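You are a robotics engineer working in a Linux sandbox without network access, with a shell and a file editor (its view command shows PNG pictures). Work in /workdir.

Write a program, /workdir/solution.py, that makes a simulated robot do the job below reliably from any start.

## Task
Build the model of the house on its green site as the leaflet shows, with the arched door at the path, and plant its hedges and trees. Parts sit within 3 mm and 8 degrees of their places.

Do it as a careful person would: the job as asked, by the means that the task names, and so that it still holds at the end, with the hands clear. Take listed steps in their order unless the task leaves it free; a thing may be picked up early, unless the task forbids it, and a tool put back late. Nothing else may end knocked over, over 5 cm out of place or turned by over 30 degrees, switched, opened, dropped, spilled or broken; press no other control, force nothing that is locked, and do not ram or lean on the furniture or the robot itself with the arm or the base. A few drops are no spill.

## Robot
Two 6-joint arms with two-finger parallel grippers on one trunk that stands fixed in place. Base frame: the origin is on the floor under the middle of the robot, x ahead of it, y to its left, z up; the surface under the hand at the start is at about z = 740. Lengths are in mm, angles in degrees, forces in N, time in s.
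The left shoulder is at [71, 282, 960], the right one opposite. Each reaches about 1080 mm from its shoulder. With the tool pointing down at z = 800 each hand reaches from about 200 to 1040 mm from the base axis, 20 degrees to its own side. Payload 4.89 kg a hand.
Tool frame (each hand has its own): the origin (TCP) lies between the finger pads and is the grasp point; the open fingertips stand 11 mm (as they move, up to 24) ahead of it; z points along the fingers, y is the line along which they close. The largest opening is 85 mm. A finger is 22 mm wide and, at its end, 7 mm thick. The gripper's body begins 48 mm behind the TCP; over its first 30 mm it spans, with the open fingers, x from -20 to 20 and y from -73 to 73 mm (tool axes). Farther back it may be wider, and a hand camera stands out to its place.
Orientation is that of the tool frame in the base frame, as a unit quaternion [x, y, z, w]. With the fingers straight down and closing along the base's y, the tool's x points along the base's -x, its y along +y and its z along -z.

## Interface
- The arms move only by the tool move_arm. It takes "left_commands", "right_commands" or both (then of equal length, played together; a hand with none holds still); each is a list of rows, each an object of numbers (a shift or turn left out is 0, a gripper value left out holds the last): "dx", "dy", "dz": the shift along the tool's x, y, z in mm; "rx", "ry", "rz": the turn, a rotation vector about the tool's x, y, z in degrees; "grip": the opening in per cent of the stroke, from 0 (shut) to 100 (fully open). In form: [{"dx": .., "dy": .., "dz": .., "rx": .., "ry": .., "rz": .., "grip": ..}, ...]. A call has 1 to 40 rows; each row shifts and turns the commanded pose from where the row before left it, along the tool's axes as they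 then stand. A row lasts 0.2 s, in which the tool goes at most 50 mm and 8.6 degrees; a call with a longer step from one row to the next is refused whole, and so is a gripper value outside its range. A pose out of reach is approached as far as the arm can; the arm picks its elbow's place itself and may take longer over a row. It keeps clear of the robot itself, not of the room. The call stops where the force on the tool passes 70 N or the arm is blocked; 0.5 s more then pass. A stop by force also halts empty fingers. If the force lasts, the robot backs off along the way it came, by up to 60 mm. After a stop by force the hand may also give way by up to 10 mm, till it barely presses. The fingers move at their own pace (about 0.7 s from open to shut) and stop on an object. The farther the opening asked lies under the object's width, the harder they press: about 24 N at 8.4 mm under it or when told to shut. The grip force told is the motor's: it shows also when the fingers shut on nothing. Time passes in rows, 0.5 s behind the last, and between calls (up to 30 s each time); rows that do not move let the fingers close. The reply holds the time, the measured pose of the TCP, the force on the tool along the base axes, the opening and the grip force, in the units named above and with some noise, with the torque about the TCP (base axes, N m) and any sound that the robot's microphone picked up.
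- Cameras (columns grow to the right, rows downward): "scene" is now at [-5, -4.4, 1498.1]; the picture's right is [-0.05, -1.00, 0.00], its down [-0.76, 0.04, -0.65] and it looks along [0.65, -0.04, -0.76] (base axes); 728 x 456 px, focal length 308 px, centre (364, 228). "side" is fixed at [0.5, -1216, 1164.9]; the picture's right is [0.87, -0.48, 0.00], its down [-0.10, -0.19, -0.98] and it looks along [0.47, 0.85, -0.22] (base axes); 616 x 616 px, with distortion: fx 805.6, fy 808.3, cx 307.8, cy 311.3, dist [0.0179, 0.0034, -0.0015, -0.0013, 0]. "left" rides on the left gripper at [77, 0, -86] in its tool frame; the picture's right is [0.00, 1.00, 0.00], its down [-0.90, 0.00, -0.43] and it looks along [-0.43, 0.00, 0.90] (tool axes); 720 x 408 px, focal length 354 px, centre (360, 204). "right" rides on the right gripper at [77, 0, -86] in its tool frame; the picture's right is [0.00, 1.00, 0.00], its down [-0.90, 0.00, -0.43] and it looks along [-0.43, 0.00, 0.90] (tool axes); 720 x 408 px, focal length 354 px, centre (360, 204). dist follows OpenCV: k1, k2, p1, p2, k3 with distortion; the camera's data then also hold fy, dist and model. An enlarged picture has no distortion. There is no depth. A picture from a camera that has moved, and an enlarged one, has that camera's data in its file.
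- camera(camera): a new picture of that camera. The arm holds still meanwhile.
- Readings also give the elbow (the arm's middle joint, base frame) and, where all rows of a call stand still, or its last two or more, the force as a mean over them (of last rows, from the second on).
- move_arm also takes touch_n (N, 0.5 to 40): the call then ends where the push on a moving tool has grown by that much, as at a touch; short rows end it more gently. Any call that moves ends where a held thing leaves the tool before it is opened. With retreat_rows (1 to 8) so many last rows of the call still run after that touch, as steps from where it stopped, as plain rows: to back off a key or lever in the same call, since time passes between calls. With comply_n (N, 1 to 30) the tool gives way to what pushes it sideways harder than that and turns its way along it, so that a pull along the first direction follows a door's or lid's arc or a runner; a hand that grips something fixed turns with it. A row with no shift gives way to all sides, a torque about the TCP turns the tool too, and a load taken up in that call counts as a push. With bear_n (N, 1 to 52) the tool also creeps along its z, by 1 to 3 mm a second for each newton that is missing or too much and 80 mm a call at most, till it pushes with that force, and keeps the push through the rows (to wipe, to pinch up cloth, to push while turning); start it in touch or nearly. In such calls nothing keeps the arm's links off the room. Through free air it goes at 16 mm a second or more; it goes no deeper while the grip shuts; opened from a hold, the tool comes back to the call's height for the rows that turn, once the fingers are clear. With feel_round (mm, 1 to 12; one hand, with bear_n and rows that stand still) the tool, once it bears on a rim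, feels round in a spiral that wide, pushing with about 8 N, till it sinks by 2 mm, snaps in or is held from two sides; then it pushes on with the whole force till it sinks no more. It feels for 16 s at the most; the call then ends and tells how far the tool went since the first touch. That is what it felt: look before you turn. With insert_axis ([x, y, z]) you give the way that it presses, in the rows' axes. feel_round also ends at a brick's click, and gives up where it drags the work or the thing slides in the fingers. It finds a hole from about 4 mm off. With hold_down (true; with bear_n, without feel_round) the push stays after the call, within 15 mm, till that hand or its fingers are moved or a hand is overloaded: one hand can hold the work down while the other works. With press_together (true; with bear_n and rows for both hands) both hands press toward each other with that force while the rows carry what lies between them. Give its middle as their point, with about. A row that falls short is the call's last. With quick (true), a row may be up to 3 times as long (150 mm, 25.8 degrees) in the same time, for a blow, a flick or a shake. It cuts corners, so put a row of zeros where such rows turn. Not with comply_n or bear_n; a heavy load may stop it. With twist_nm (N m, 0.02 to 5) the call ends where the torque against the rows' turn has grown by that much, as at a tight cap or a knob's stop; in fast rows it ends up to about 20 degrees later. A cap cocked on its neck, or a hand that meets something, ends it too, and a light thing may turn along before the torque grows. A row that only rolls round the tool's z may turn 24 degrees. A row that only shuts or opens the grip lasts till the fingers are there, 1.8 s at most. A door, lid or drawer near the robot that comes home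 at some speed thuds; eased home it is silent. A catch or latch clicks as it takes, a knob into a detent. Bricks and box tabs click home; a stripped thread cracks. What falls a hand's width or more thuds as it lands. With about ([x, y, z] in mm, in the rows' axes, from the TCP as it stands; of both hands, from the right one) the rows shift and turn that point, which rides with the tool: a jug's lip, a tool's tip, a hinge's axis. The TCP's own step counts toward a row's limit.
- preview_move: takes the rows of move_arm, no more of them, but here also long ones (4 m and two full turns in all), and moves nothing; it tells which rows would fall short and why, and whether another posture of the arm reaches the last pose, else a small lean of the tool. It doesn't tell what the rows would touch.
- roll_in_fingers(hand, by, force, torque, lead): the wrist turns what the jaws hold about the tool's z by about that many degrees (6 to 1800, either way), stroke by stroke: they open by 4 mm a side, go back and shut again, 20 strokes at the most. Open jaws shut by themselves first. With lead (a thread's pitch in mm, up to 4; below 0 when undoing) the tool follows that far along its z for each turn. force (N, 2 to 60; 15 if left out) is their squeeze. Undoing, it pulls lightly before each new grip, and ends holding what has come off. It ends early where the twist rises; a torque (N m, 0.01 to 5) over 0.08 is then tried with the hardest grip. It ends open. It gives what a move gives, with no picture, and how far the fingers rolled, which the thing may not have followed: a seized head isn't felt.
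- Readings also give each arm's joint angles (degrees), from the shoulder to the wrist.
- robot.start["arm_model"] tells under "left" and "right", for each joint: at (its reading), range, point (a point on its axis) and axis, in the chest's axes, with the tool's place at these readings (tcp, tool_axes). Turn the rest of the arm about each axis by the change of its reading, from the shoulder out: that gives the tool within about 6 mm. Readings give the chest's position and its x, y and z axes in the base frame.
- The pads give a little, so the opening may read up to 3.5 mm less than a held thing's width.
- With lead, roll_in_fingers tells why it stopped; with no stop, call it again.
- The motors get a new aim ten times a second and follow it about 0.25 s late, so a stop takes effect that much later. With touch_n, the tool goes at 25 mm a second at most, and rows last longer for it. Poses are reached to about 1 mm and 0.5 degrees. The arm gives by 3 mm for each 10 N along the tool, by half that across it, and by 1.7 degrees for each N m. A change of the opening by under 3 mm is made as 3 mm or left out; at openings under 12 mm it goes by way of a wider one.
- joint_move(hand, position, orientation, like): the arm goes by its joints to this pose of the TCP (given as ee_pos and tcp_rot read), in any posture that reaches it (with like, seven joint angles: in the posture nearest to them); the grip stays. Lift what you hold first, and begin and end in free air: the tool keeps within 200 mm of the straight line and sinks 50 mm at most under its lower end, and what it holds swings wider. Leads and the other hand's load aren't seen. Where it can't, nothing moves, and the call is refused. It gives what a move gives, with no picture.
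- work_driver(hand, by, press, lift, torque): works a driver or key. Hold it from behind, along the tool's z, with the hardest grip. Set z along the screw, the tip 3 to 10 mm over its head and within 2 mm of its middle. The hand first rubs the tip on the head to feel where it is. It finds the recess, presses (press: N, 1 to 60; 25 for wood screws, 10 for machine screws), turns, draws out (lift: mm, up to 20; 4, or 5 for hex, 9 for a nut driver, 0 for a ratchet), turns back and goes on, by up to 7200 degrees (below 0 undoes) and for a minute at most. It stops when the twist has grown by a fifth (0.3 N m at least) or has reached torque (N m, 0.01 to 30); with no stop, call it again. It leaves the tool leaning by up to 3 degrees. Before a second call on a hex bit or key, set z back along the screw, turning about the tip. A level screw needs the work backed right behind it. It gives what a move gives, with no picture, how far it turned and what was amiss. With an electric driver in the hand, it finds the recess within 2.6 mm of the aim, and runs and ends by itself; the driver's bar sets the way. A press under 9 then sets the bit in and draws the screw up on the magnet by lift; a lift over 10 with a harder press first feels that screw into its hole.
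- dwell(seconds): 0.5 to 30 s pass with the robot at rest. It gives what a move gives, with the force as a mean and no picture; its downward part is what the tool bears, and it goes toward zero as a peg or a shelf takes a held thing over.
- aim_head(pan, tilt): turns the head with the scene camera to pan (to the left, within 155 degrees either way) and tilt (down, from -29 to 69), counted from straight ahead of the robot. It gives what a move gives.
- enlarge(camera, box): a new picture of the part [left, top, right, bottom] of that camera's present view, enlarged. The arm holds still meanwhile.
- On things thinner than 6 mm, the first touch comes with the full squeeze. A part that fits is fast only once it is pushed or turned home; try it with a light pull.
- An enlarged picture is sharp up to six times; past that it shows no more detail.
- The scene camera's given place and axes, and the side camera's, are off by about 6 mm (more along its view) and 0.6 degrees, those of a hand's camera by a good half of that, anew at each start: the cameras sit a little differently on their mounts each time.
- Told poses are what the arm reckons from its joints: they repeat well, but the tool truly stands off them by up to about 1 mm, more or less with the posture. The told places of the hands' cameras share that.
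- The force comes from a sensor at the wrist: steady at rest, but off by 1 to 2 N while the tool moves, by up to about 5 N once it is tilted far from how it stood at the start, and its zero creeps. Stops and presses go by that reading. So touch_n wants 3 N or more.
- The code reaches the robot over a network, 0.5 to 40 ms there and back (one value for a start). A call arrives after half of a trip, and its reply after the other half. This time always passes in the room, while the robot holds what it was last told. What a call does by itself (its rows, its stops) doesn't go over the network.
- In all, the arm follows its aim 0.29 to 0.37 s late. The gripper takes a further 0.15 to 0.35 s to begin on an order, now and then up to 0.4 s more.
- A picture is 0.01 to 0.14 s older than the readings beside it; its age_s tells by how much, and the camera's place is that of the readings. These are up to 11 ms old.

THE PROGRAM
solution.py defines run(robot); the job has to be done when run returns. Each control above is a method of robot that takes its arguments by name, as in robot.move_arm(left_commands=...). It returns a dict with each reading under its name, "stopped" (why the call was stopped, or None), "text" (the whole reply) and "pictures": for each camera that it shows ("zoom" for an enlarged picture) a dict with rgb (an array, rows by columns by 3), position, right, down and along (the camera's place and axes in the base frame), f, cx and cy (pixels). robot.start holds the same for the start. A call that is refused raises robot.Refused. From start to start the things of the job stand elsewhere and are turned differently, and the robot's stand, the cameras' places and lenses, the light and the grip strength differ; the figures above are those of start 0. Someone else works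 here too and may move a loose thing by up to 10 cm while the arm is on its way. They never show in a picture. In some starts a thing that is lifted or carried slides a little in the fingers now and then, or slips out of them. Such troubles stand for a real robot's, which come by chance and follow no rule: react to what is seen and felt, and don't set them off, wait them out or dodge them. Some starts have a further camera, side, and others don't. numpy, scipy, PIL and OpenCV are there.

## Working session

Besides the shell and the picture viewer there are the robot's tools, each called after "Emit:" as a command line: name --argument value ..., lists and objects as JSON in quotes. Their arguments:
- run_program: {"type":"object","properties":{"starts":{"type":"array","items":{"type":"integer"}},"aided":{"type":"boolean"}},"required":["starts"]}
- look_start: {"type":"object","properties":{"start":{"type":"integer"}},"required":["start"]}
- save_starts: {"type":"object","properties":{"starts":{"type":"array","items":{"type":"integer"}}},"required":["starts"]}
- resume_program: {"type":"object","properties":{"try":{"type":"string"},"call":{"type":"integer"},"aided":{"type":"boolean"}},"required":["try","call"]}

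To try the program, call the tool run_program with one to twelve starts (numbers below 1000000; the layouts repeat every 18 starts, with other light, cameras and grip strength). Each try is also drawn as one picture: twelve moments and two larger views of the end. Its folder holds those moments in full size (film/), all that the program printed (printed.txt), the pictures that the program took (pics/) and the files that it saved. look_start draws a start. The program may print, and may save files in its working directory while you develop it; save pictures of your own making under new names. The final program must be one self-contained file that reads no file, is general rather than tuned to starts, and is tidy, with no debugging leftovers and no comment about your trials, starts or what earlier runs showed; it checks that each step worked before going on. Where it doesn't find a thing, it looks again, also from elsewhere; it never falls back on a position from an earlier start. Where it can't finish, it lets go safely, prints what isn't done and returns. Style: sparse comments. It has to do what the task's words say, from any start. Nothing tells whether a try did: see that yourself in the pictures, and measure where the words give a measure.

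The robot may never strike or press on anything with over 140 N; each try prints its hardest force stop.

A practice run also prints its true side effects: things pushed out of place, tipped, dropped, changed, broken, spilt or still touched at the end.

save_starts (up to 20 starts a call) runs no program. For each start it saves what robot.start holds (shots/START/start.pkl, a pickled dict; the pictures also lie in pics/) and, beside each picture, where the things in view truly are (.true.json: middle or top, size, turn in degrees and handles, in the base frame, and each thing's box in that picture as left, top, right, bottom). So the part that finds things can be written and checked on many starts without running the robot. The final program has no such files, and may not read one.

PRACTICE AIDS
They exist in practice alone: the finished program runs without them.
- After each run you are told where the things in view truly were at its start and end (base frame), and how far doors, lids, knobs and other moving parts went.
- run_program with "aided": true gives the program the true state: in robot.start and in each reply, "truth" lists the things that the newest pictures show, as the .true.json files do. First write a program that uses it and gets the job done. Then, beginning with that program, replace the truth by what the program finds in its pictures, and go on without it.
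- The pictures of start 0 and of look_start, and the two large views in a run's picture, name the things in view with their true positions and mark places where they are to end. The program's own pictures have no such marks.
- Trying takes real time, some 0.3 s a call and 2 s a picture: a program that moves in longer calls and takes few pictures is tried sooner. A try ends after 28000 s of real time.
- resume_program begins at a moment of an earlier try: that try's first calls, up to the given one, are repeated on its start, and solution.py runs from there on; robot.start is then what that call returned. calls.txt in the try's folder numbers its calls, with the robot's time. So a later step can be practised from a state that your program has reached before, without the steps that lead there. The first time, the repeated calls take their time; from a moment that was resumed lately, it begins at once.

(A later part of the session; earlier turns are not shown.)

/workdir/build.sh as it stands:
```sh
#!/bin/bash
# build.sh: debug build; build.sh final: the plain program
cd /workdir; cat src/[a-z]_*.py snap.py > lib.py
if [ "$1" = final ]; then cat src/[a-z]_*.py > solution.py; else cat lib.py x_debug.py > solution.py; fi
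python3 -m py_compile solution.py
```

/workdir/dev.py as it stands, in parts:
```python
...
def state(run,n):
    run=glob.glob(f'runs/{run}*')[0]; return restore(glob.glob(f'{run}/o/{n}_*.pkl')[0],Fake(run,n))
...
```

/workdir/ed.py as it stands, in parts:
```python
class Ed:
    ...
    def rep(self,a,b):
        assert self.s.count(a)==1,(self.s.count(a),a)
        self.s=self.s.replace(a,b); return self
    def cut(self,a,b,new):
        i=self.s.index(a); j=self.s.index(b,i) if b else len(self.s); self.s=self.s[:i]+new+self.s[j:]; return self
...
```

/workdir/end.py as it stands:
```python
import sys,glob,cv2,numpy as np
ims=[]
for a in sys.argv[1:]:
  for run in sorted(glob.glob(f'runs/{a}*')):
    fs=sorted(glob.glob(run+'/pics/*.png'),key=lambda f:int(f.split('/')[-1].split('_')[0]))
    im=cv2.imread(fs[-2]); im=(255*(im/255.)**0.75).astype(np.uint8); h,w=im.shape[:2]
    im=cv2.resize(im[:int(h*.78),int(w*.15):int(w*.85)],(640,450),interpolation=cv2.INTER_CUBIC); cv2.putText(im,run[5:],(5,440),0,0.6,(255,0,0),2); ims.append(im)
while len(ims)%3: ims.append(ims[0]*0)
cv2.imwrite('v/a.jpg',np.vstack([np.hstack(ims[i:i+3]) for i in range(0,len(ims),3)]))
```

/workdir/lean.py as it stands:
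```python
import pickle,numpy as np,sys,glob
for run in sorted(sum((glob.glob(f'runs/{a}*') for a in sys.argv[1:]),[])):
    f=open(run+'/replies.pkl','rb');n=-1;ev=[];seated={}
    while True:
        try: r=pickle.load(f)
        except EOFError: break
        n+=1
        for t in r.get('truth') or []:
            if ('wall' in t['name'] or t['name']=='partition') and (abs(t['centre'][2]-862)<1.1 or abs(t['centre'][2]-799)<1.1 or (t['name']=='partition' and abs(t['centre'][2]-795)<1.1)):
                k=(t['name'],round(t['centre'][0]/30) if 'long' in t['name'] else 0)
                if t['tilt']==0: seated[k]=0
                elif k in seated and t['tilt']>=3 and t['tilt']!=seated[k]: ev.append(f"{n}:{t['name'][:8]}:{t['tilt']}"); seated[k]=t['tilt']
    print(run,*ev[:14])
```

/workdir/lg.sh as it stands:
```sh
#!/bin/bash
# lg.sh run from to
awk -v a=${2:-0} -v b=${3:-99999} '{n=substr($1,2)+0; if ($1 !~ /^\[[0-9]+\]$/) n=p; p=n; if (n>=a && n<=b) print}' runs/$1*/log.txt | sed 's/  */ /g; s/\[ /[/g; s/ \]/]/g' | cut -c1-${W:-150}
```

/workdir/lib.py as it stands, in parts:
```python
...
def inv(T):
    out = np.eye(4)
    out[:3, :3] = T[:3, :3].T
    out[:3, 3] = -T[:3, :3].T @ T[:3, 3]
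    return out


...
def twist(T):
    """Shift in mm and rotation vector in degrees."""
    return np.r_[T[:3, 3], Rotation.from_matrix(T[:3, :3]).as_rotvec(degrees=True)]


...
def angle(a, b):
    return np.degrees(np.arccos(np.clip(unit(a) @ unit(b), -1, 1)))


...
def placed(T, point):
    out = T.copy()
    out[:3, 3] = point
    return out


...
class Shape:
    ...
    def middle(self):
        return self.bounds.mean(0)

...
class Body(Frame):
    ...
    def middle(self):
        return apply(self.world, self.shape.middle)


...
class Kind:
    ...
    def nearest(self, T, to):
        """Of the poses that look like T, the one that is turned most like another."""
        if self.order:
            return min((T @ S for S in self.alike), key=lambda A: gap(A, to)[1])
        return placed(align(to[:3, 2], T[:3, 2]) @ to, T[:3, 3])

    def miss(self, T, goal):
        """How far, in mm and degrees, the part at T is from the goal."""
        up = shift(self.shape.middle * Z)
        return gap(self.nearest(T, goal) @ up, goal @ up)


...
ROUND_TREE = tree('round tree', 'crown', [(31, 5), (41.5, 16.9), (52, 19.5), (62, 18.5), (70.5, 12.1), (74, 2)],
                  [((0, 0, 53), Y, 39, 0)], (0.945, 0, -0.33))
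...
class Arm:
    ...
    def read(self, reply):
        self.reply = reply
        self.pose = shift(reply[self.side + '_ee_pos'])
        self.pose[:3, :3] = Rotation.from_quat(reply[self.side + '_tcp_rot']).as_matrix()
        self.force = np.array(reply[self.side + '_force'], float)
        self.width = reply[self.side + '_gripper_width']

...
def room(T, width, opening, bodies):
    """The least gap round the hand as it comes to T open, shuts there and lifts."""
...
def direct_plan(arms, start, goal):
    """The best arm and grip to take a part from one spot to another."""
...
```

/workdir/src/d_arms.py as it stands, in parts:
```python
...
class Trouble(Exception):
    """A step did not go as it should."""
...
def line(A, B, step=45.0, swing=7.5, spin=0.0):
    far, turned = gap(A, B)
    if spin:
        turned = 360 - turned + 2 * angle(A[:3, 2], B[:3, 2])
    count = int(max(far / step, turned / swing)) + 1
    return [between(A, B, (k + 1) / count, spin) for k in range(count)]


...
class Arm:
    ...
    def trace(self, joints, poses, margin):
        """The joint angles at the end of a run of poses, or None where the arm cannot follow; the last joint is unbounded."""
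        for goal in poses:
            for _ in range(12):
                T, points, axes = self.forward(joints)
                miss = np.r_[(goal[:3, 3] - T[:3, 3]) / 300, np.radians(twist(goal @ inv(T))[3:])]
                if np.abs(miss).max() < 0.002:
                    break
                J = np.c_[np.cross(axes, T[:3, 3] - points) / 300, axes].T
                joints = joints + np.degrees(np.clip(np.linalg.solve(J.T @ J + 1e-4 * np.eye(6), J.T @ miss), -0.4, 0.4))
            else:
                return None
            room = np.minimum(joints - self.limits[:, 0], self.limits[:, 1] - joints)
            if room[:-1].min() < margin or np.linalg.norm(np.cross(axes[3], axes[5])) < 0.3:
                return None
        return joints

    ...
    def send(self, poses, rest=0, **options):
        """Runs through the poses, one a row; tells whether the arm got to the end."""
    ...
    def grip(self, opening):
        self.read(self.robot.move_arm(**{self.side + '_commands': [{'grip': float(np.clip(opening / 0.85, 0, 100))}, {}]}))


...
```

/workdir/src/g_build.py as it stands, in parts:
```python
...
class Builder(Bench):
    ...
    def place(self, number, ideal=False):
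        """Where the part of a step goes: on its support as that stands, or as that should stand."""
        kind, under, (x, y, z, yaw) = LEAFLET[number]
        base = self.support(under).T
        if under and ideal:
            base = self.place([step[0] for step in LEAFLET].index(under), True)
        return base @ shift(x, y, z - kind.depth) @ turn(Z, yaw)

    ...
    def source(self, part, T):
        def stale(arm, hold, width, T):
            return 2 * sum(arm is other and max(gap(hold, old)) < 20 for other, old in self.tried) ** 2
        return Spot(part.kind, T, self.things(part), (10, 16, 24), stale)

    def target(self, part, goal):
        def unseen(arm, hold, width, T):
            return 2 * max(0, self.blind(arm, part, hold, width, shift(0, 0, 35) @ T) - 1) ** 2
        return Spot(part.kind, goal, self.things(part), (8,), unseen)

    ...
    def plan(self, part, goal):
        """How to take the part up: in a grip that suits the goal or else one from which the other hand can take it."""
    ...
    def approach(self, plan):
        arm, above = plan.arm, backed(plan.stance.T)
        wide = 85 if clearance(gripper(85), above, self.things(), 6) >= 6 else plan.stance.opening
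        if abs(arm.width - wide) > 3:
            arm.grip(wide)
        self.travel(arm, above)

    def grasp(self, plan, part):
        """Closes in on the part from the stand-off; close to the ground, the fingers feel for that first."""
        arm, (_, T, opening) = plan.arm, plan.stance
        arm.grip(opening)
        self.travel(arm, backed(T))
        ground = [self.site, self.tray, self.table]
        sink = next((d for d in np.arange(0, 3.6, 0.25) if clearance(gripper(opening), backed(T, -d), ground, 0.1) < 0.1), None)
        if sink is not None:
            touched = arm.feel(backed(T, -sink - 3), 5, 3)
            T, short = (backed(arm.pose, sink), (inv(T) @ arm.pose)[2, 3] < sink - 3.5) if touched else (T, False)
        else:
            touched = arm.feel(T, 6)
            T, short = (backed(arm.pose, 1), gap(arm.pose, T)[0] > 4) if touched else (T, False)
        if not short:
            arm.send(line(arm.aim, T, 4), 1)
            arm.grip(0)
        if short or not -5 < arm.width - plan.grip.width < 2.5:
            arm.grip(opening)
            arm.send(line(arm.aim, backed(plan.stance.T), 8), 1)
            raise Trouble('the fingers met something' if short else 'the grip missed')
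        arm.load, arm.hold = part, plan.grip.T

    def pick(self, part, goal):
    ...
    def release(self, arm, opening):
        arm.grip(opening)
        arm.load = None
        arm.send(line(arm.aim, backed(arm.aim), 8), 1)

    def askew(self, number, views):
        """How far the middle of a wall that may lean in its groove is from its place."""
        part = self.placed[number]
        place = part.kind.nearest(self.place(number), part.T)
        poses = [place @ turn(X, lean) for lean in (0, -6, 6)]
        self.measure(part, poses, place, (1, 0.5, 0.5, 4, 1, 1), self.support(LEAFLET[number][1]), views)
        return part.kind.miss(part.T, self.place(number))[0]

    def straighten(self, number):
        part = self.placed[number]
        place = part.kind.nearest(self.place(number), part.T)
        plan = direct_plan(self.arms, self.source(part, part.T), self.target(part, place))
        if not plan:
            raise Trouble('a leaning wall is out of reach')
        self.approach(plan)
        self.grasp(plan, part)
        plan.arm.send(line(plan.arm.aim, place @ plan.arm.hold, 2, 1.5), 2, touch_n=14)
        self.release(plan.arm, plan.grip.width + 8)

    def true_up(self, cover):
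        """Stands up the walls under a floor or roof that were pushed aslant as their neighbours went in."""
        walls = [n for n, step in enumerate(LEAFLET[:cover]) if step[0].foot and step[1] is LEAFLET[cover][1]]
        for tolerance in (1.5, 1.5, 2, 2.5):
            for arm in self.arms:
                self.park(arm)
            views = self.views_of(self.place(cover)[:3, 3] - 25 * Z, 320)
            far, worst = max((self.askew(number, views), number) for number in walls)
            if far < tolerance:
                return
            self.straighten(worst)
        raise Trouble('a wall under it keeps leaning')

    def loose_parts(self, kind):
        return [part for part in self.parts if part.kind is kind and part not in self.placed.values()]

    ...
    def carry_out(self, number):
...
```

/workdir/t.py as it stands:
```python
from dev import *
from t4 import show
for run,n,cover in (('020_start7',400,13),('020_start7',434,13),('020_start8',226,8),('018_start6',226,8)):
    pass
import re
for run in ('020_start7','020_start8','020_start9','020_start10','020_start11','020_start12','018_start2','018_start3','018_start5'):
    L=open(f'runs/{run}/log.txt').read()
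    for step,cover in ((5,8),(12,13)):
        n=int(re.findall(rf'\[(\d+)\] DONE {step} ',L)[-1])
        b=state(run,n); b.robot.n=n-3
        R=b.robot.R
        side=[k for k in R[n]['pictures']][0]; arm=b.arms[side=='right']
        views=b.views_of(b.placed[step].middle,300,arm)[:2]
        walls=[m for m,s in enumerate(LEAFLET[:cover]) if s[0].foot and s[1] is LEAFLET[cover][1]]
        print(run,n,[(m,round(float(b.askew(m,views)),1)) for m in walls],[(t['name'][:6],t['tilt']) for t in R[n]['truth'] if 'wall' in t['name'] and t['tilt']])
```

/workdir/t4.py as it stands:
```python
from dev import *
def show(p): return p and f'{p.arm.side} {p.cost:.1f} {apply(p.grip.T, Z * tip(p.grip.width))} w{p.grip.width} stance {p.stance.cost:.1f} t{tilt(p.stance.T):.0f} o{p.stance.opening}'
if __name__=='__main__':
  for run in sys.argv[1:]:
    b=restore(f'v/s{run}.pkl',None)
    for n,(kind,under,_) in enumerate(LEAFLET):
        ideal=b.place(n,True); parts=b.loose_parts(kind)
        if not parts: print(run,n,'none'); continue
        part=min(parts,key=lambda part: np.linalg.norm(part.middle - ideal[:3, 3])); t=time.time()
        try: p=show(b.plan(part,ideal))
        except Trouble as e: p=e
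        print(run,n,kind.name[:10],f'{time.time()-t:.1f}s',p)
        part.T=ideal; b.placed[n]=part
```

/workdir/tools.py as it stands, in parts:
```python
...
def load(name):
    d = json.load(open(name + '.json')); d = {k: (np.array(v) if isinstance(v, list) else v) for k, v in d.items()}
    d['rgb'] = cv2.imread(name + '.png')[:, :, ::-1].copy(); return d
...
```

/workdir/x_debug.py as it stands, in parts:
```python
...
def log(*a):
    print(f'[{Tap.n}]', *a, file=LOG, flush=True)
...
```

```bash
cd /workdir && python3 - <<'E'
from ed import Ed
with Ed('src/g_build.py') as e:
    e.rep('''"""How far the middle of a wall that may lean in its groove is from its place."""''','''"""By how many degrees a wall leans in its groove."""''')
    e.rep("return part.kind.miss(part.T, self.place(number))[0]","return abs(angle(part.T[:3, 1], Z) - 90)")
    e.rep("for tolerance in (1.5, 1.5, 2, 2.5):","for tolerance in (3, 3, 4, 5):")
    e.rep('''            far, worst = max(''','''            lean, worst = max(''')
    e.rep("if far < tolerance:","if lean < tolerance:")
E
./build.sh; python3 t.py; python3 - <<'E'
from dev import *
from t4 import show
for run,n,step in (('020_start7',537,16),('020_start8',722,16),('020_start10',555,17),('020_start10',529,16),('020_start9',0,16),('020_start12',0,16),('018_start2',0,16),('018_start3',0,16),('018_start5',0,16)):
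    if not n: n=int(__import__('re').findall(rf'\[(\d+)\] STEP {step} ',open(f'runs/{run}/log.txt').read())[0])
    b=state(run,n); goal=b.place(step,True); p=min(b.loose_parts(ROUND_TREE),key=lambda p:np.linalg.norm(p.middle-goal[:3,3])); t=time.time()
    d=direct_plan(b.arms,b.source(p,p.T),b.target(p,goal))
    print(run,b.site.T[:2,3].round(),p.middle.round(),bool(d),show(d or b.plan(p,goal)),round(time.time()-t))
E
```

```text
020_start7 226 [(0, 0.0), (2, 0.1), (3, 0.3), (4, 0.3), (5, 0.1)] []
020_start7 434 [(9, 6.4), (10, 0.2), (11, 0.4), (12, 0.6)] [('long s', 7), ('tall g', 1)]
020_start8 224 [(0, 1.5), (2, 0.0), (3, 0.2), (4, 1.9), (5, 0.0)] []
020_start8 474 [(9, 0.4), (10, 0.1), (11, 0.2), (12, 0.1)] [('short ', 1), ('tall g', 1)]
020_start9 224 [(0, 0.3), (2, 0.2), (3, 0.2), (4, 0.1), (5, 0.6)] []
020_start9 432 [(9, 0.0), (10, 0.1), (11, 2.8), (12, 0.2)] []
020_start10 224 [(0, 0.3), (2, 0.2), (3, 0.2), (4, 1.2), (5, 0.3)] []
020_start10 432 [(9, 0.0), (10, 0.2), (11, 2.9), (12, 0.8)] []
020_start11 269 [(0, 0.8), (2, 0.2), (3, 0.3), (4, 0.5), (5, 0.0)] []
020_start11 480 [(9, 0.5), (10, 0.2), (11, 2.6), (12, 0.7)] []
020_start12 224 [(0, 0.1), (2, 0.1), (3, 0.2), (4, 0.0), (5, 0.5)] []
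020_start12 432 [(9, 0.1), (10, 0.4), (11, 0.6), (12, 0.4)] []
018_start2 224 [(0, 0.1), (2, 0.1), (3, 0.3), (4, 0.9), (5, 0.4)] []
018_start2 451 [(9, 0.3), (10, 0.4), (11, 0.6), (12, 0.4)] [('short ', 1), ('tall g', 1)]
018_start3 226 [(0, 0.1), (2, 0.1), (3, 0.3), (4, 1.5), (5, 0.3)] []
018_start3 467 [(9, 0.3), (10, 0.1), (11, 2.7), (12, 0.0)] []
018_start5 228 [(0, 0.1), (2, 0.3), (3, 0.2), (4, 0.0), (5, 0.3)] []
018_start5 514 [(9, 0.0), (10, 0.3), (11, 0.7), (12, 0.1)] []
020_start7 [800.  49.] [ 823. -350.  772.] False right 8.5 [14.  0. 53.] w39 stance 0.6 t4 o49 18
020_start8 [700.  50.] [ 625. -366.  792.] True left 18.2 [ 7.    0.   40.88] w39 stance 3.9 t31 o49 7
020_start10 [701. -50.] [ 636. -487.  770.] True right 32.0 [ 4.95  0.   48.05] w39 stance 14.2 t52 o63 1
020_start10 [701. -50.] [ 746. -476.  770.] False right 11.8 [14.  0. 53.] w39 stance 4.6 t6 o49 12
020_start9 [ 700. -100.] [ 607. -469.  771.] True right 28.4 [ 7.07  0.   45.93] w39 stance 12.1 t50 o49 0
020_start12 [ 700. -101.] [ 625. -516.  791.] True right 8.3 [ 3.62  0.   39.48] w39 stance 0.7 t15 o49 0
018_start2 [700. -99.] [ 772. -502.  766.] True right 26.5 [ 8.66  0.   48.  ] w39 stance 1.9 t18 o49 1
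018_start3 [ 750. -100.] [ 676. -515.  793.] True right 8.7 [ 3.62  0.   39.48] w39 stance 0.7 t15 o49 0
018_start5 [701. -49.] [ 728. -437.  765.] True right 26.3 [ 4.95  0.   48.05] w39 stance 7.8 t33 o55 1
```

```bash
cd /workdir && sed -i 's/for tolerance in (3, 3, 4, 5):/for tolerance in (3.5, 3.5, 4.5, 5.5):/' src/g_build.py && ./build.sh && echo /workdir/runs/020_start7/o/434_step.pkl > resume.txt
```

```text
(no output)
```

Emit:
resume_program --try "020_start7" --call 434 --aided true

```text
start 7: the program ran to its end; ended at 756 s after 19 calls; force stops 0; side effects: none; picture: runs/021_start7/film.png
truly, at the start (base frame, mm): arched wall middle [863.0, 292.0, 788.0], turned -90.0 degrees; stone wall middle [820.0, 292.0, 788.0], turned -90.0 degrees; long slatted wall middle [777.0, 292.0, 782.0], turned -90.0 degrees; long slatted wall middle [734.0, 292.0, 782.0], turned -90.0 degrees; short white wall middle [863.0, 434.0, 788.0], turned -90.0 degrees; tall glazed wall middle [820.0, 434.0, 788.0], turned -90.0 degrees; short slatted wall middle [777.0, 434.0, 782.0], turned -90.0 degrees; low glazed wall middle [734.0, 434.0, 782.0], turned -90.0 degrees; partition middle [691.0, 434.0, 784.0], turned -90.0 degrees; staircase middle [622.0, 292.0, 779.0], turned -84.0 degrees; porch column middle [615.0, 456.0, 790.0], turned -90.0 degrees; porch column middle [615.0, 404.0, 790.0], turned -90.0 degrees; canopy floor middle [803.0, -222.0, 777.0], turned -90.0 degrees; flat roof middle [630.0, -222.0, 768.0], turned -90.0 degrees; chimney middle [665.0, 335.0, 774.0], turned -90.0 degrees; hedge middle [575.0, 216.0, 764.0], turned 1.0 degrees
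truly, at the end (base frame, mm): arched wall middle [749.0, 50.0, 799.0], turned -90.0 degrees; stone wall middle [927.0, 46.0, 743.0], turned -87.0 degrees; long slatted wall middle [918.0, 66.0, 772.0], turned 93.0 degrees; long slatted wall middle [906.0, -67.0, 802.0], turned 54.0 degrees; short white wall middle [800.0, 117.0, 799.0], turned -180.0 degrees; tall glazed wall middle [802.0, -52.0, 777.0], turned 2.0 degrees; short slatted wall middle [827.0, -87.0, 822.0], turned -37.0 degrees; low glazed wall middle [928.0, 54.0, 749.0], turned 104.0 degrees; partition middle [800.0, 32.0, 795.0], turned 0.0 degrees; staircase middle [800.0, 88.0, 795.0], turned -90.0 degrees; porch column middle [716.0, 110.0, 797.0], turned -90.0 degrees; porch column middle [716.0, -10.0, 797.0], turned -90.0 degrees; canopy floor middle [876.0, -46.0, 800.0], turned 54.0 degrees; flat roof middle [630.0, -222.0, 768.0], turned -90.0 degrees; chimney middle [665.0, 335.0, 774.0], turned -90.0 degrees; hedge middle [575.0, 216.0, 764.0], turned 1.0 degrees
roof: there is no free way
roof: there is no free way
roof: there is no free way
roof: there is no free way
roof: there is no free way
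roof: there is no free way
roof: there is no free way
roof: there is no free way
roof: there is no free way
File "solution.py", line 2241, in g
    try: return f(self, *a)
                ~^^^^^^^^^^
  File "solution.py", line 2198, in g
    t = time.process_time(); r = f(self, *a, **k); after(self, r, time.process_time() - t, *a, **k); return r
                                 ~^^^^^^^^^^^^^^^
  File "solution.py", line 1628, in survey
    self.park(arm)
    ~~~~~~~~~^^^^^
  File "solution.py", line 1483, in park
    self.travel(arm, arm.home)
    ~~~~~~~~~~~^^^^^^^^^^^^^^^
  File "solution.py", line 1478, in travel
    raise Trouble('there is no free way')
<run_path>.Trouble: there is no free way

68s real, cpu 15, 453 calls, placed 13
```

```bash
cd /workdir && W=190 ./lg.sh 021_start7 | head -40; sed -n 1,12p runs/021_start7/calls.txt | cut -c1-200; tail -22 runs/021_start7/calls.txt | cut -c1-220
```

```text
[434] STEP 13 roof
[435] send l 13 miss [-0.9 -0.9 0.1] [0. -0.1 0.1] F [0.1 -0.4 0.1] T [8 4 2] w 14.0 
[436] grip 85 85.2 [-0.1 -0.4 -0.1] 
[439] measure 0.96/0.87 3 [50.3 -0.9 61.3 5. 5.1 90.1] [0.2 -0.9 52.6 -0. -0. 0.1] [-0.3 -0.6 0. 7.]
[439] askew 9 6.4
[439] measure 0.96/0.46 3 [-50.4 -0.8 60.8 -0.3 -0.3 90.] [0.2 -0.9 52.6 -0. -0. 0.1] [0.8 -0.5 -0.3 0.]
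[439] askew 10 0.4
[439] measure 0.95/0.96 3 [-0.1 -68.1 61. -0.3 -0. 0.2] [0.2 -0.9 52.6 -0. -0. 0.1] [0.4 -0.6 -0.1 0.]
[439] askew 11 0.3
[439] measure 0.94/0.78 3 [-0.2 66.4 60.9 0.4 -0. -0.2] [0.2 -0.9 52.6 -0. -0. 0.1] [0.1 -0.5 -0.2 0.]
[439] askew 12 0.4
[440] send l 13 miss [0. 0. -0.9] [-0.1 0.1 -0.] F [0.2 -0.1 0.4] T [5 5 -1] w 85.2 
[441] grip 16 16.0 [0.2 -0.1 0.4] 
[442] send l 3 miss [0.1 0.2 0.4] [-0.1 0.1 0.1] F [-0.1 -0.3 0.] T [5 2 1] w 16.0 
[443] send l 16 6 miss [0.6 -0.1 -0.9] [0.4 -0.1 0.] F [0.3 0.5 -0.1] T [-4 7 1] w 16.0 
[444] send l 1 miss [0.7 0. -0.7] [0.4 -0.1 0.] F [0.3 0.5 0.1] T [-4 7 1] w 16.0 
[445] grip 0 6.0 [0.2 0.3 0.2] 
[448] send l 120 14 miss [-9.7 5.7 -2.2] [-2.8 0.9 -6.] F [-1.1 -1.2 -0.3] T [16 -15 -7] w 6.0 STOP None[23.4 77.7 3. 71.2 115.5 109.6]
[449] grip 14 14.0 [-1.1 -1.2 0.] 
[450] send l 8 miss [2.2 27.1 -53.9] [0.2 -0.1 -0.] F [-1.3 -1.2 -0.3] T [16 -17 -7] w 14.0 STOP None[23.5 78.4 1.7 70.5 115.9 109.7]
[450] STRAIGHTEN 9
[450] TROUBLE there is no free way
[451] send l 10 20 miss [-1.7 1.4 -30.4] [-0.2 -0.4 -0.3] F [-1.1 -1.5 -0.5] T [19 -15 -10] w 14.0 STOP None[23.5 77.3 1.2 69.3 115.9 109.5]
[452] send l 10 20 miss [-2.4 1.6 -30.2] [-0.1 -0.2 -0.1] F [-0.8 -1.2 -0.9] T [20 -13 -9] w 14.0 STOP None[23.4 75.9 1.2 68.3 115.9 109.3]
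[453] send l 10 20 miss [-1. 1. -35.8] [-0.1 -0.4 -0.2] F [-0.9 -0.6 -1.1] T [15 -12 -6] w 14.0 STOP None[23.4 74.9 1.2 67.8 115.9 109.1]
[453] Traceback (most recent call last):
 File "solution.py", line 2271, in run
 B = restore(name, Tap(robot)); B.assemble()
 ~~~~~~~~~~^^
 File "solution.py", line 2108, in assemble
 self.recover()
 ~~~~~~~~~~~~^^
 File "solution.py", line 2091, in recover
 self.survey(False)
 ~~~~~~~~~~~^^^^^^^
 File "solution.py", line 2241, in g
 try: return f(self, *a)
 ~^^^^^^^^^^
 File "solution.py", line 2198, in g
 t = time.process_time(); r = f(self, *a, **k); after(self, r, time.process_time() - t, *a, **k); return r
1 2.9 s move_arm
2 7.5 s move_arm
3 7.5 s camera
4 9.0 s enlarge
5 9.4 s enlarge
6 15.0 s move_arm
7 15.0 s camera
8 18.1 s move_arm
9 18.1 s camera
10 20.1 s move_arm
11 20.2 s camera
12 23.4 s move_arm
432 696.8 s enlarge
433 696.8 s enlarge
434 696.9 s camera
435 700.2 s move_arm
436 702.0 s move_arm
437 702.0 s enlarge
438 702.0 s enlarge
439 702.0 s enlarge
440 711.1 s move_arm
441 713.1 s move_arm
442 714.3 s move_arm
443 718.2 s move_arm
444 719.2 s move_arm
445 720.6 s move_arm
446 729.2 s move_arm
447 737.8 s move_arm
448 746.6 s move_arm
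449 748.2 s move_arm
450 749.0 s move_arm
451 751.4 s move_arm
452 753.9 s move_arm
453 756.1 s move_arm
```

```bash
cd /workdir && python3 - <<'E'
from ed import Ed
with Ed('src/g_build.py') as e:
    e.cut('''    def straighten(self, number):''','''    def true_up''','''    def straighten(self, number):
        part = self.placed[number]
        plan = direct_plan(self.arms, self.source(part, part.T), self.target(part, self.place(number)))
        if not plan:
            raise Trouble('a leaning wall is out of reach')
        self.approach(plan)
        self.grasp(plan, part)
        upright = part.kind.nearest(self.place(number), part.T) @ plan.arm.hold
        plan.arm.send(line(plan.arm.aim, upright, 2, 1.5), 2, touch_n=14)
        self.release(plan.arm, plan.grip.width + 8)

''')
    e.rep('''        arm.load, arm.hold = part, plan.grip.T
''','''        arm.load, arm.hold, part.T = part, plan.grip.T, arm.pose @ inv(plan.grip.T)
''')
with Ed('src/d_arms.py') as e:
    e.rep('''        for goal in poses:
            for _ in range(12):''','''        low, high = np.minimum(self.limits[:, 0] + margin, joints - 1), np.maximum(self.limits[:, 1] - margin, joints + 1)
        for goal in poses:
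            for _ in range(12):''')
    e.rep('''            room = np.minimum(joints - self.limits[:, 0], self.limits[:, 1] - joints)
            if room[:-1].min() < margin or np''','''            if ((joints < low) | (joints > high))[:-1].any() or np''')
E
./build.sh; python3 - <<'E'
from dev import *
b=state('021_start7',434)
class Stop(Exception): pass
b.robot.Refused=Stop
_s=Arm.send
def s(self,poses,*a,**k):
    if k.get('touch_n')==14: print(len(poses),twist(inv(self.aim)@poses[-1])); raise SystemExit
    return _s(self,poses,*a,**k)
Arm.send=s
import glob
b.robot.files=dict(zip([i for i,r in enumerate(b.robot.R) if i and r['pictures']][::-1],sorted(glob.glob('runs/021_start7/pics/*.png'),key=lambda f:int(f.split('/')[-1].split('_')[0]))[::-1]))
b.robot.n=0
b.carry_out(13)
E
```

```text
5 [ 0.45 -4.72  0.54 -5.58 -0.    3.29]
```

Emit:
resume_program --try "020_start7" --call 434 --aided true

```text
start 7: the program ran to its end; ended at 1122 s after 236 calls; force stops 0; side effects: none; picture: runs/022_start7/film.png
truly, at the start (base frame, mm): arched wall middle [863.0, 292.0, 788.0], turned -90.0 degrees; stone wall middle [820.0, 292.0, 788.0], turned -90.0 degrees; long slatted wall middle [777.0, 292.0, 782.0], turned -90.0 degrees; long slatted wall middle [734.0, 292.0, 782.0], turned -90.0 degrees; short white wall middle [863.0, 434.0, 788.0], turned -90.0 degrees; tall glazed wall middle [820.0, 434.0, 788.0], turned -90.0 degrees; short slatted wall middle [777.0, 434.0, 782.0], turned -90.0 degrees; low glazed wall middle [734.0, 434.0, 782.0], turned -90.0 degrees; partition middle [691.0, 434.0, 784.0], turned -90.0 degrees; staircase middle [622.0, 292.0, 779.0], turned -84.0 degrees; porch column middle [615.0, 456.0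, 790.0], turned -90.0 degrees; porch column middle [615.0, 404.0, 790.0], turned -90.0 degrees; canopy floor middle [803.0, -222.0, 777.0], turned -90.0 degrees; flat roof middle [630.0, -222.0, 768.0], turned -90.0 degrees; chimney middle [665.0, 335.0, 774.0], turned -90.0 degrees; hedge middle [575.0, 216.0, 764.0], turned 1.0 degrees
truly, at the end (base frame, mm): arched wall middle [749.0, 50.0, 799.0], turned -90.0 degrees; stone wall middle [851.0, 50.0, 799.0], turned -90.0 degrees; long slatted wall middle [852.0, 50.0, 862.0], turned -90.0 degrees; long slatted wall middle [749.0, 49.0, 862.0], turned -90.0 degrees; short white wall middle [800.0, 117.0, 799.0], turned 180.0 degrees; tall glazed wall middle [800.0, -17.0, 799.0], turned 0.0 degrees; short slatted wall middle [800.0, 116.0, 862.0], turned 180.0 degrees; low glazed wall middle [800.0, -18.0, 862.0], turned 0.0 degrees; porch column middle [716.0, 110.0, 797.0], turned -90.0 degrees; porch column middle [716.0, -10.0, 797.0], turned -90.0 degrees; canopy floor middle [782.0, 49.0, 852.0], turned -90.0 degrees; flat roof middle [800.0, 49.0, 900.0], turned -90.0 degrees; chimney middle [827.0, 96.0, 913.0], turned 0.0 degrees; hedge middle [672.0, 125.0, 780.0], turned -90.0 degrees; hedge middle [672.0, -50.0, 780.0], turned 90.0 degrees; round tree middle [835.0, 162.0, 799.0], turned -89.0 degrees
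349s real, cpu 112, 670 calls, placed 20
```

```bash
cd /workdir; W=150 ./lg.sh 022_start7 | grep -E "askew|STRAIGHT|TROUBLE|DONE|relay|UNCLEAR"; W=150 ./lg.sh 022_start7 445 449; python3 lean.py 022; python3 - <<'E'
import pickle
f=open('/workdir/runs/022_start7/replies.pkl','rb');n=433;last=None
while True:
    try: r=pickle.load(f)
    except EOFError: break
    n+=1
    for t in r.get('truth') or []:
        if t['name']=='long slatted wall' and t['centre'][0]>830:
            k=(tuple(t['centre']),t['tilt'])
            if k!=last: print(n,k)
            last=k
E
rm resume.txt
```

```text
[439] askew 9 6.5
[439] askew 10 0.3
[439] askew 11 0.3
[439] askew 12 0.4
[448] STRAIGHTEN 9
[453] askew 9 0.1
[453] askew 10 0.2
[453] askew 11 0.4
[453] askew 12 0.4
[478] DONE 13 [0.6 0.1]
[499] in hand [0. 0. 0. 0. 0. 0.] UNCLEAR
[504] DONE 14 [0.3 0.6]
[526] in hand [0. 0. 0. 0. 0. 0.] UNCLEAR
[531] DONE 15 [0.5 0.2]
[531] relay 0s left 14.4 [0. 0. 46.] w39 stance 0.0 t45 o55 [-110.5 250.4 52.5]
[536] relay 0s left 14.4 [0. 0. 46.] w39 stance 0.0 t45 o55 [-110.5 250.4 52.5]
[542] relay 0s left 14.4 [0. 0. 46.] w39 stance 0.0 t45 o55 [-110.5 250.4 52.5]
[576] DONE 16 [1.2 0.4]
[603] DONE 17 [0.8 0.1]
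[634] DONE 18 [0.3 0.4]
[664] DONE 19 [0.4 0.2]
[445] grip 0 6.0 [0.2 0.1 0.6] 
[446] send l 5 14 miss [0.8 0. 0.2] [0. 0.1 0.] F [0.1 -0.1 0.4] T [6 3 2] w 6.0 
[447] grip 14 14.0 [0.1 0. -0.1] 
[448] send l 8 miss [-0.1 -0.3 -0.4] [-0.1 0. 0.] F [-0.3 -0.9 -0.3] T [9 -1 5] w 14.0 
[448] STRAIGHTEN 9
[449] send l 13 miss [0. -0.5 -0.9] [-0.1 0.1 -0.2] F [-0.3 -0.4 0.6] T [10 0 5] w 14.0 
runs/022_start7
434 ((854.0, 49.0, 862.0), 7)
445 ((855.0, 49.0, 862.0), 7)
446 ((852.0, 49.0, 862.0), 0)
474 ((852.0, 50.0, 862.0), 0)
```

Emit:
run_program --starts '[8,13,14,15,16,17]' --aided true

```text
start 8: the program ran to its end; ended at 1276 s after 751 calls; force stops 0; side effects: none; picture: runs/023_start8/film.png
truly, at the start (base frame, mm): arched wall middle [763.0, 292.0, 788.0], turned -90.0 degrees; stone wall middle [720.0, 292.0, 788.0], turned -90.0 degrees; long slatted wall middle [677.0, 292.0, 782.0], turned -90.0 degrees; long slatted wall middle [634.0, 292.0, 782.0], turned -90.0 degrees; short white wall middle [763.0, 434.0, 788.0], turned -90.0 degrees; tall glazed wall middle [720.0, 434.0, 788.0], turned -90.0 degrees; short slatted wall middle [677.0, 434.0, 782.0], turned -90.0 degrees; low glazed wall middle [634.0, 434.0, 782.0], turned -90.0 degrees; partition middle [591.0, 434.0, 784.0], turned -90.0 degrees; staircase middle [462.0, 331.0, 779.0], turned 176.0 degrees; porch column middle [515.0, 456.0, 790.0], turned -90.0 degrees; porch column middle [515.0, 404.0, 790.0], turned -90.0 degrees; canopy floor middle [687.0, -246.0, 777.0], turned -174.0 degrees; flat roof middle [530.0, -222.0, 768.0], turned -90.0 degrees; chimney middle [557.0, 367.0, 774.0], turned -85.0 degrees; hedge middle [488.0, 133.0, 764.0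], turned -108.0 degrees
truly, at the end (base frame, mm): arched wall middle [649.0, 50.0, 799.0], turned -90.0 degrees; stone wall middle [751.0, 50.0, 799.0], turned -90.0 degrees; long slatted wall middle [751.0, 49.0, 862.0], turned 90.0 degrees; long slatted wall middle [648.0, 50.0, 862.0], turned -90.0 degrees; short white wall middle [699.0, 117.0, 799.0], turned -180.0 degrees; tall glazed wall middle [699.0, -17.0, 799.0], turned 0.0 degrees; short slatted wall middle [700.0, 117.0, 862.0], turned 180.0 degrees; low glazed wall middle [699.0, -17.0, 862.0], turned 180.0 degrees; partition middle [700.0, 32.0, 795.0], turned 0.0 degrees; staircase middle [700.0, 88.0, 795.0], turned -89.0 degrees; porch column middle [615.0, 110.0, 797.0], turned -90.0 degrees; porch column middle [616.0, -10.0, 797.0], turned -90.0 degrees; canopy floor middle [682.0, 50.0, 852.0], turned -90.0 degrees; flat roof middle [700.0, 50.0, 900.0], turned -90.0 degrees; chimney middle [727.0, 96.0, 913.0], turned 0.0 degrees; hedge middle [572.0, 125.0, 780.0], turned -90.0 degrees
canopy floor: it is not where it was
roof: it slipped out of the fingers
round tree: there is no free way
The house is built and planted.
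1552s real, cpu 393, 751 calls, placed 20

start 13: the program ran to its end; ended at 1262 s after 743 calls; force stops 0; side effects: none; picture: runs/023_start13/film.png
truly, at the start (base frame, mm): arched wall middle [813.0, 142.0, 788.0], turned -90.0 degrees; stone wall middle [770.0, 142.0, 788.0], turned -90.0 degrees; long slatted wall middle [727.0, 142.0, 782.0], turned -90.0 degrees; long slatted wall middle [684.0, 142.0, 782.0], turned -90.0 degrees; short white wall middle [813.0, 284.0, 788.0], turned -90.0 degrees; tall glazed wall middle [770.0, 284.0, 788.0], turned -90.0 degrees; short slatted wall middle [727.0, 284.0, 782.0], turned -90.0 degrees; low glazed wall middle [684.0, 284.0, 782.0], turned -90.0 degrees; partition middle [641.0, 284.0, 784.0], turned -90.0 degrees; staircase middle [543.0, 181.0, 779.0], turned 54.0 degrees; porch column middle [565.0, 306.0, 790.0], turned -90.0 degrees; porch column middle [565.0, 254.0, 790.0], turned -90.0 degrees; canopy floor middle [753.0, -372.0, 777.0], turned -90.0 degrees; flat roof middle [580.0, -372.0, 768.0], turned -90.0 degrees; chimney middle [633.0, 215.0, 774.0], turned -50.0 degrees; hedge middle [529.0, -50.0, 764.0], turned 134.0 degrees
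truly, at the end (base frame, mm): arched wall middle [698.0, -100.0, 799.0], turned -90.0 degrees; stone wall middle [801.0, -100.0, 799.0], turned -90.0 degrees; long slatted wall middle [802.0, -100.0, 862.0], turned 90.0 degrees; long slatted wall middle [700.0, -100.0, 862.0], turned 90.0 degrees; short white wall middle [749.0, -33.0, 799.0], turned 0.0 degrees; tall glazed wall middle [750.0, -167.0, 799.0], turned 0.0 degrees; short slatted wall middle [752.0, -33.0, 862.0], turned 0.0 degrees; low glazed wall middle [751.0, -167.0, 862.0], turned 180.0 degrees; partition middle [749.0, -119.0, 795.0], turned 180.0 degrees; staircase middle [750.0, -62.0, 795.0], turned -90.0 degrees; porch column middle [666.0, -40.0, 797.0], turned -90.0 degrees; porch column middle [665.0, -160.0, 797.0], turned -90.0 degrees; canopy floor middle [733.0, -100.0, 852.0], turned -90.0 degrees; flat roof middle [752.0, -100.0, 900.0], turned -90.0 degrees; chimney middle [780.0, -54.0, 913.0], turned 0.0 degrees; hedge middle [623.0, -25.0, 780.0], turned -90.0 degrees
round tree: there is no free way
round tree: there is no free way
hedge: it slipped out of the fingers
The house is built and planted.
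1470s real, cpu 356, 743 calls, placed 20

start 14: the program ran to its end; ended at 1138 s after 682 calls; force stops 0; side effects: none; picture: runs/023_start14/film.png
truly, at the start (base frame, mm): arched wall middle [763.0, 292.0, 788.0], turned -90.0 degrees; stone wall middle [720.0, 292.0, 788.0], turned -90.0 degrees; long slatted wall middle [677.0, 292.0, 782.0], turned -90.0 degrees; long slatted wall middle [634.0, 292.0, 782.0], turned -90.0 degrees; short white wall middle [763.0, 434.0, 788.0], turned -90.0 degrees; tall glazed wall middle [720.0, 434.0, 788.0], turned -90.0 degrees; short slatted wall middle [677.0, 434.0, 782.0], turned -90.0 degrees; low glazed wall middle [634.0, 434.0, 782.0], turned -90.0 degrees; partition middle [591.0, 434.0, 784.0], turned -90.0 degrees; staircase middle [468.0, 328.0, 779.0], turned -94.0 degrees; porch column middle [515.0, 456.0, 790.0], turned -90.0 degrees; porch column middle [515.0, 404.0, 790.0], turned -90.0 degrees; canopy floor middle [703.0, -222.0, 777.0], turned -90.0 degrees; flat roof middle [530.0, -222.0, 768.0], turned -90.0 degrees; chimney middle [577.0, 370.0, 774.0], turned 162.0 degrees; hedge middle [513.0, 159.0, 764.0], turned 95.0 degrees
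truly, at the end (base frame, mm): arched wall middle [649.0, 49.0, 799.0], turned -90.0 degrees; stone wall middle [751.0, 50.0, 799.0], turned -90.0 degrees; long slatted wall middle [751.0, 50.0, 862.0], turned 90.0 degrees; long slatted wall middle [648.0, 50.0, 862.0], turned 90.0 degrees; short white wall middle [700.0, 117.0, 799.0], turned -180.0 degrees; tall glazed wall middle [700.0, -18.0, 799.0], turned -180.0 degrees; short slatted wall middle [700.0, 117.0, 862.0], turned -180.0 degrees; low glazed wall middle [699.0, -17.0, 862.0], turned 0.0 degrees; partition middle [700.0, 32.0, 795.0], turned 0.0 degrees; staircase middle [700.0, 88.0, 795.0], turned -90.0 degrees; porch column middle [616.0, 110.0, 797.0], turned -90.0 degrees; porch column middle [616.0, -10.0, 797.0], turned -90.0 degrees; canopy floor middle [682.0, 50.0, 852.0], turned -90.0 degrees; flat roof middle [700.0, 50.0, 900.0], turned -90.0 degrees; chimney middle [728.0, 96.0, 913.0], turned -90.0 degrees; hedge middle [573.0, 125.0, 780.0], turned 90.0 degrees
hedge: the grip missed
The house is built and planted.
1374s real, cpu 348, 682 calls, placed 20

start 15: the program ran to its end; ended at 1165 s after 735 calls; force stops 0; side effects: none; picture: runs/023_start15/film.png
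truly, at the start (base frame, mm): arched wall middle [763.0, 192.0, 788.0], turned -90.0 degrees; stone wall middle [720.0, 192.0, 788.0], turned -90.0 degrees; long slatted wall middle [677.0, 192.0, 782.0], turned -90.0 degrees; long slatted wall middle [634.0, 192.0, 782.0], turned -90.0 degrees; short white wall middle [763.0, 334.0, 788.0], turned -90.0 degrees; tall glazed wall middle [720.0, 334.0, 788.0], turned -90.0 degrees; short slatted wall middle [677.0, 334.0, 782.0], turned -90.0 degrees; low glazed wall middle [634.0, 334.0, 782.0], turned -90.0 degrees; partition middle [591.0, 334.0, 784.0], turned -90.0 degrees; staircase middle [473.0, 364.0, 779.0], turned -166.0 degrees; porch column middle [515.0, 356.0, 790.0], turned -90.0 degrees; porch column middle [515.0, 304.0, 790.0], turned -90.0 degrees; canopy floor middle [703.0, -322.0, 777.0], turned -90.0 degrees; flat roof middle [530.0, -322.0, 768.0], turned -90.0 degrees; chimney middle [580.0, 247.0, 774.0], turned 50.0 degrees; hedge middle [496.0, 58.0, 764.0], turned -111.0 degrees
truly, at the end (base frame, mm): arched wall middle [649.0, -50.0, 799.0], turned -90.0 degrees; stone wall middle [751.0, -50.0, 799.0], turned 90.0 degrees; long slatted wall middle [750.0, -50.0, 862.0], turned 90.0 degrees; long slatted wall middle [648.0, -50.0, 862.0], turned -90.0 degrees; short white wall middle [700.0, 17.0, 799.0], turned 0.0 degrees; tall glazed wall middle [700.0, -117.0, 799.0], turned 180.0 degrees; short slatted wall middle [699.0, 17.0, 862.0], turned 180.0 degrees; low glazed wall middle [700.0, -117.0, 862.0], turned 180.0 degrees; partition middle [700.0, -68.0, 795.0], turned 180.0 degrees; staircase middle [700.0, -12.0, 795.0], turned -90.0 degrees; porch column middle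 [616.0, 10.0, 797.0], turned -62.0 degrees; porch column middle [616.0, -110.0, 797.0], turned -90.0 degrees; canopy floor middle [681.0, -51.0, 852.0], turned -90.0 degrees; flat roof middle [699.0, -50.0, 900.0], turned -90.0 degrees; chimney middle [727.0, -4.0, 913.0], turned 90.0 degrees; hedge middle [573.0, 25.0, 780.0], turned -90.0 degrees
partition: it slipped out of the fingers
chimney: it slipped out of the fingers
The house is built and planted.
1474s real, cpu 367, 735 calls, placed 20

start 16: the program ran to its end; ended at 994 s after 643 calls; force stops 0; side effects: none; picture: runs/023_start16/film.png
truly, at the start (base frame, mm): arched wall middle [763.0, 192.0, 788.0], turned -90.0 degrees; stone wall middle [720.0, 192.0, 788.0], turned -90.0 degrees; long slatted wall middle [677.0, 192.0, 782.0], turned -90.0 degrees; long slatted wall middle [634.0, 192.0, 782.0], turned -90.0 degrees; short white wall middle [763.0, 334.0, 788.0], turned -90.0 degrees; tall glazed wall middle [720.0, 334.0, 788.0], turned -90.0 degrees; short slatted wall middle [677.0, 334.0, 782.0], turned -90.0 degrees; low glazed wall middle [634.0, 334.0, 782.0], turned -90.0 degrees; partition middle [591.0, 334.0, 784.0], turned -90.0 degrees; staircase middle [509.0, 173.0, 779.0], turned 115.0 degrees; porch column middle [515.0, 356.0, 790.0], turned -90.0 degrees; porch column middle [515.0, 304.0, 790.0], turned -90.0 degrees; canopy floor middle [694.0, -317.0, 777.0], turned 11.0 degrees; flat roof middle [530.0, -322.0, 768.0], turned -90.0 degrees; chimney middle [568.0, 258.0, 774.0], turned 139.0 degrees; hedge middle [473.0, 98.0, 764.0], turned -62.0 degrees
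truly, at the end (base frame, mm): arched wall middle [649.0, -50.0, 799.0], turned -90.0 degrees; stone wall middle [751.0, -50.0, 799.0], turned 90.0 degrees; long slatted wall middle [751.0, -51.0, 862.0], turned 90.0 degrees; long slatted wall middle [648.0, -51.0, 862.0], turned 90.0 degrees; short white wall middle [700.0, 17.0, 799.0], turned 180.0 degrees; tall glazed wall middle [700.0, -117.0, 799.0], turned -180.0 degrees; short slatted wall middle [699.0, 16.0, 862.0], turned 180.0 degrees; low glazed wall middle [700.0, -118.0, 862.0], turned 0.0 degrees; partition middle [700.0, -68.0, 795.0], turned 0.0 degrees; staircase middle [700.0, -12.0, 795.0], turned -90.0 degrees; porch column middle [616.0, 10.0, 797.0], turned -90.0 degrees; porch column middle [616.0, -110.0, 797.0], turned -90.0 degrees; canopy floor middle [681.0, -51.0, 852.0], turned -90.0 degrees; flat roof middle [699.0, -50.0, 900.0], turned -90.0 degrees; chimney middle [726.0, -4.0, 913.0], turned 180.0 degrees; hedge middle [573.0, 25.0, 780.0], turned -90.0 degrees
The house is built and planted.
1337s real, cpu 344, 643 calls, placed 20

start 17: the program ran to its end; ended at 1206 s after 720 calls; force stops 0; side effects: none; picture: runs/023_start17/film.png
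truly, at the start (base frame, mm): arched wall middle [763.0, 242.0, 788.0], turned -90.0 degrees; stone wall middle [720.0, 242.0, 788.0], turned -90.0 degrees; long slatted wall middle [677.0, 242.0, 782.0], turned -90.0 degrees; long slatted wall middle [634.0, 242.0, 782.0], turned -90.0 degrees; short white wall middle [763.0, 384.0, 788.0], turned -90.0 degrees; tall glazed wall middle [720.0, 384.0, 788.0], turned -90.0 degrees; short slatted wall middle [677.0, 384.0, 782.0], turned -90.0 degrees; low glazed wall middle [634.0, 384.0, 782.0], turned -90.0 degrees; partition middle [591.0, 384.0, 784.0], turned -90.0 degrees; staircase middle [498.0, 313.0, 779.0], turned -78.0 degrees; porch column middle [515.0, 406.0, 790.0], turned -90.0 degrees; porch column middle [515.0, 354.0, 790.0], turned -90.0 degrees; canopy floor middle [703.0, -272.0, 777.0], turned -90.0 degrees; flat roof middle [516.0, -275.0, 768.0], turned -15.0 degrees; chimney middle [558.0, 298.0, 774.0], turned 76.0 degrees; hedge middle [468.0, 117.0, 764.0], turned 92.0 degrees
truly, at the end (base frame, mm): arched wall middle [649.0, 0.0, 799.0], turned -90.0 degrees; stone wall middle [751.0, 0.0, 799.0], turned 90.0 degrees; long slatted wall middle [751.0, -2.0, 862.0], turned 90.0 degrees; long slatted wall middle [648.0, -1.0, 862.0], turned -90.0 degrees; short white wall middle [700.0, 67.0, 799.0], turned 0.0 degrees; tall glazed wall middle [700.0, -68.0, 799.0], turned 180.0 degrees; short slatted wall middle [699.0, 66.0, 862.0], turned 0.0 degrees; low glazed wall middle [699.0, -68.0, 862.0], turned 180.0 degrees; partition middle [699.0, -18.0, 795.0], turned 0.0 degrees; staircase middle [700.0, 38.0, 795.0], turned -91.0 degrees; porch column middle [616.0, 60.0,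 797.0], turned -90.0 degrees; porch column middle [616.0, -60.0, 797.0], turned -90.0 degrees; canopy floor middle [681.0, -1.0, 852.0], turned -90.0 degrees; flat roof middle [700.0, -1.0, 900.0], turned -90.0 degrees; chimney middle [728.0, 45.0, 913.0], turned -180.0 degrees; hedge middle [572.0, 75.0, 780.0], turned 90.0 degrees
roof: it slipped out of the fingers
The house is built and planted.
1581s real, cpu 436, 720 calls, placed 20
```

```bash
cd /workdir; for s in 8 13 14 15 16 17; do echo == $s; W=150 ./lg.sh 023_start$s | grep -E "TROUBLE|HUNT|WAY OUT|PUT|STRAIGHT|UNCLEAR|DONE .*\[(1\.[6-9]|2\.)" | head -30; done; python3 lean.py 023; python3 end.py 023
```

```text
== 8
[285] TROUBLE it is not where it was
[295] HUNT 8s canopy floor missing 0 (array([9.4, -275.6, 3.]), 0, array([0.3, -0.7, -1.1, 0.]))
[490] TROUBLE it slipped out of the fingers
[500] HUNT 7s roof missing 0 (array([-172.3, -272. , -5.3]), 0, array([-0.5, -0.1, -0.4, 0.]))
[553] in hand [0. 0. 0. 0. 0. 0.] UNCLEAR
[580] in hand [0. 0. 0. 0. 0. 0.] UNCLEAR
[596] TROUBLE there is no free way
[600] PUT DOWN
[610] HUNT 15s round tree missing 0 (array([-175.1, -277.9, -6.8]), 77, '')
[651] in hand [0. 0. 0. 0. 0. 0.] UNCLEAR
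== 13
[189] DONE 4 [1.8 1.9]
[486] in hand [0. 0. 0. 0. 0. 0.] UNCLEAR
[513] in hand [0. 0. 0. 0. 0. 0.] UNCLEAR
[529] TROUBLE there is no free way
[533] PUT DOWN
[543] HUNT 5s round tree missing 0 (array([20.1, -360.6, 14.6]), 1, '')
[556] TROUBLE there is no free way
[560] PUT DOWN
[570] HUNT 14s round tree missing 0 (array([-25.8, -332.6, -7.1]), 76, '')
[647] TROUBLE it slipped out of the fingers
[658] HUNT 10s hedge missing 0 (array([-106.6, 74.9, 8.1]), 88, array([-0.7, -0.7, -0.5, 90.]))
== 14
[487] in hand [0. 0. 0. 0. 0. 0.] UNCLEAR
[514] in hand [0. 0. 0. 0. 0. 0.] UNCLEAR
[641] TROUBLE the grip missed
== 15
[52] TROUBLE it slipped out of the fingers
[63] HUNT 61s partition missing 0 (array([-2.4, -56.6, 2.9]), 90, array([0.2, 0.4, -1.4, 90.]))
[525] TROUBLE it slipped out of the fingers
[535] HUNT 4s chimney missing 0 (array([-110.1, 279.6, 0.2]), 1, array([1.1, 0.7, -0.9, 0.]))
[558] in hand [0. 0. 0. 0. 0. 0.] UNCLEAR
[591] in hand [0. 0. 0. 0. 0. 0.] UNCLEAR
== 16
[491] in hand [0. 0. 0. 0. 0. 0.] UNCLEAR
[518] in hand [0. 0. 0. 0. 0. 0.] UNCLEAR
== 17
[472] DONE 12 [1.7 0.6]
[488] TROUBLE it slipped out of the fingers
[497] HUNT 7s roof missing 0 (array([-189.2, -277.8, -5.7]), 0, array([0.2, 0. , 0.2, 0.]))
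[550] in hand [0. 0. 0. 0. 0. 0.] UNCLEAR
[577] in hand [0. 0. 0. 0. 0. 0.] UNCLEAR
runs/023_start13 178:stone wa:5
runs/023_start14
runs/023_start15 368:arched w:3 401:stone wa:3 437:long sla:3
runs/023_start16 395:long sla:7
runs/023_start17 409:long sla:7
runs/023_start8
```

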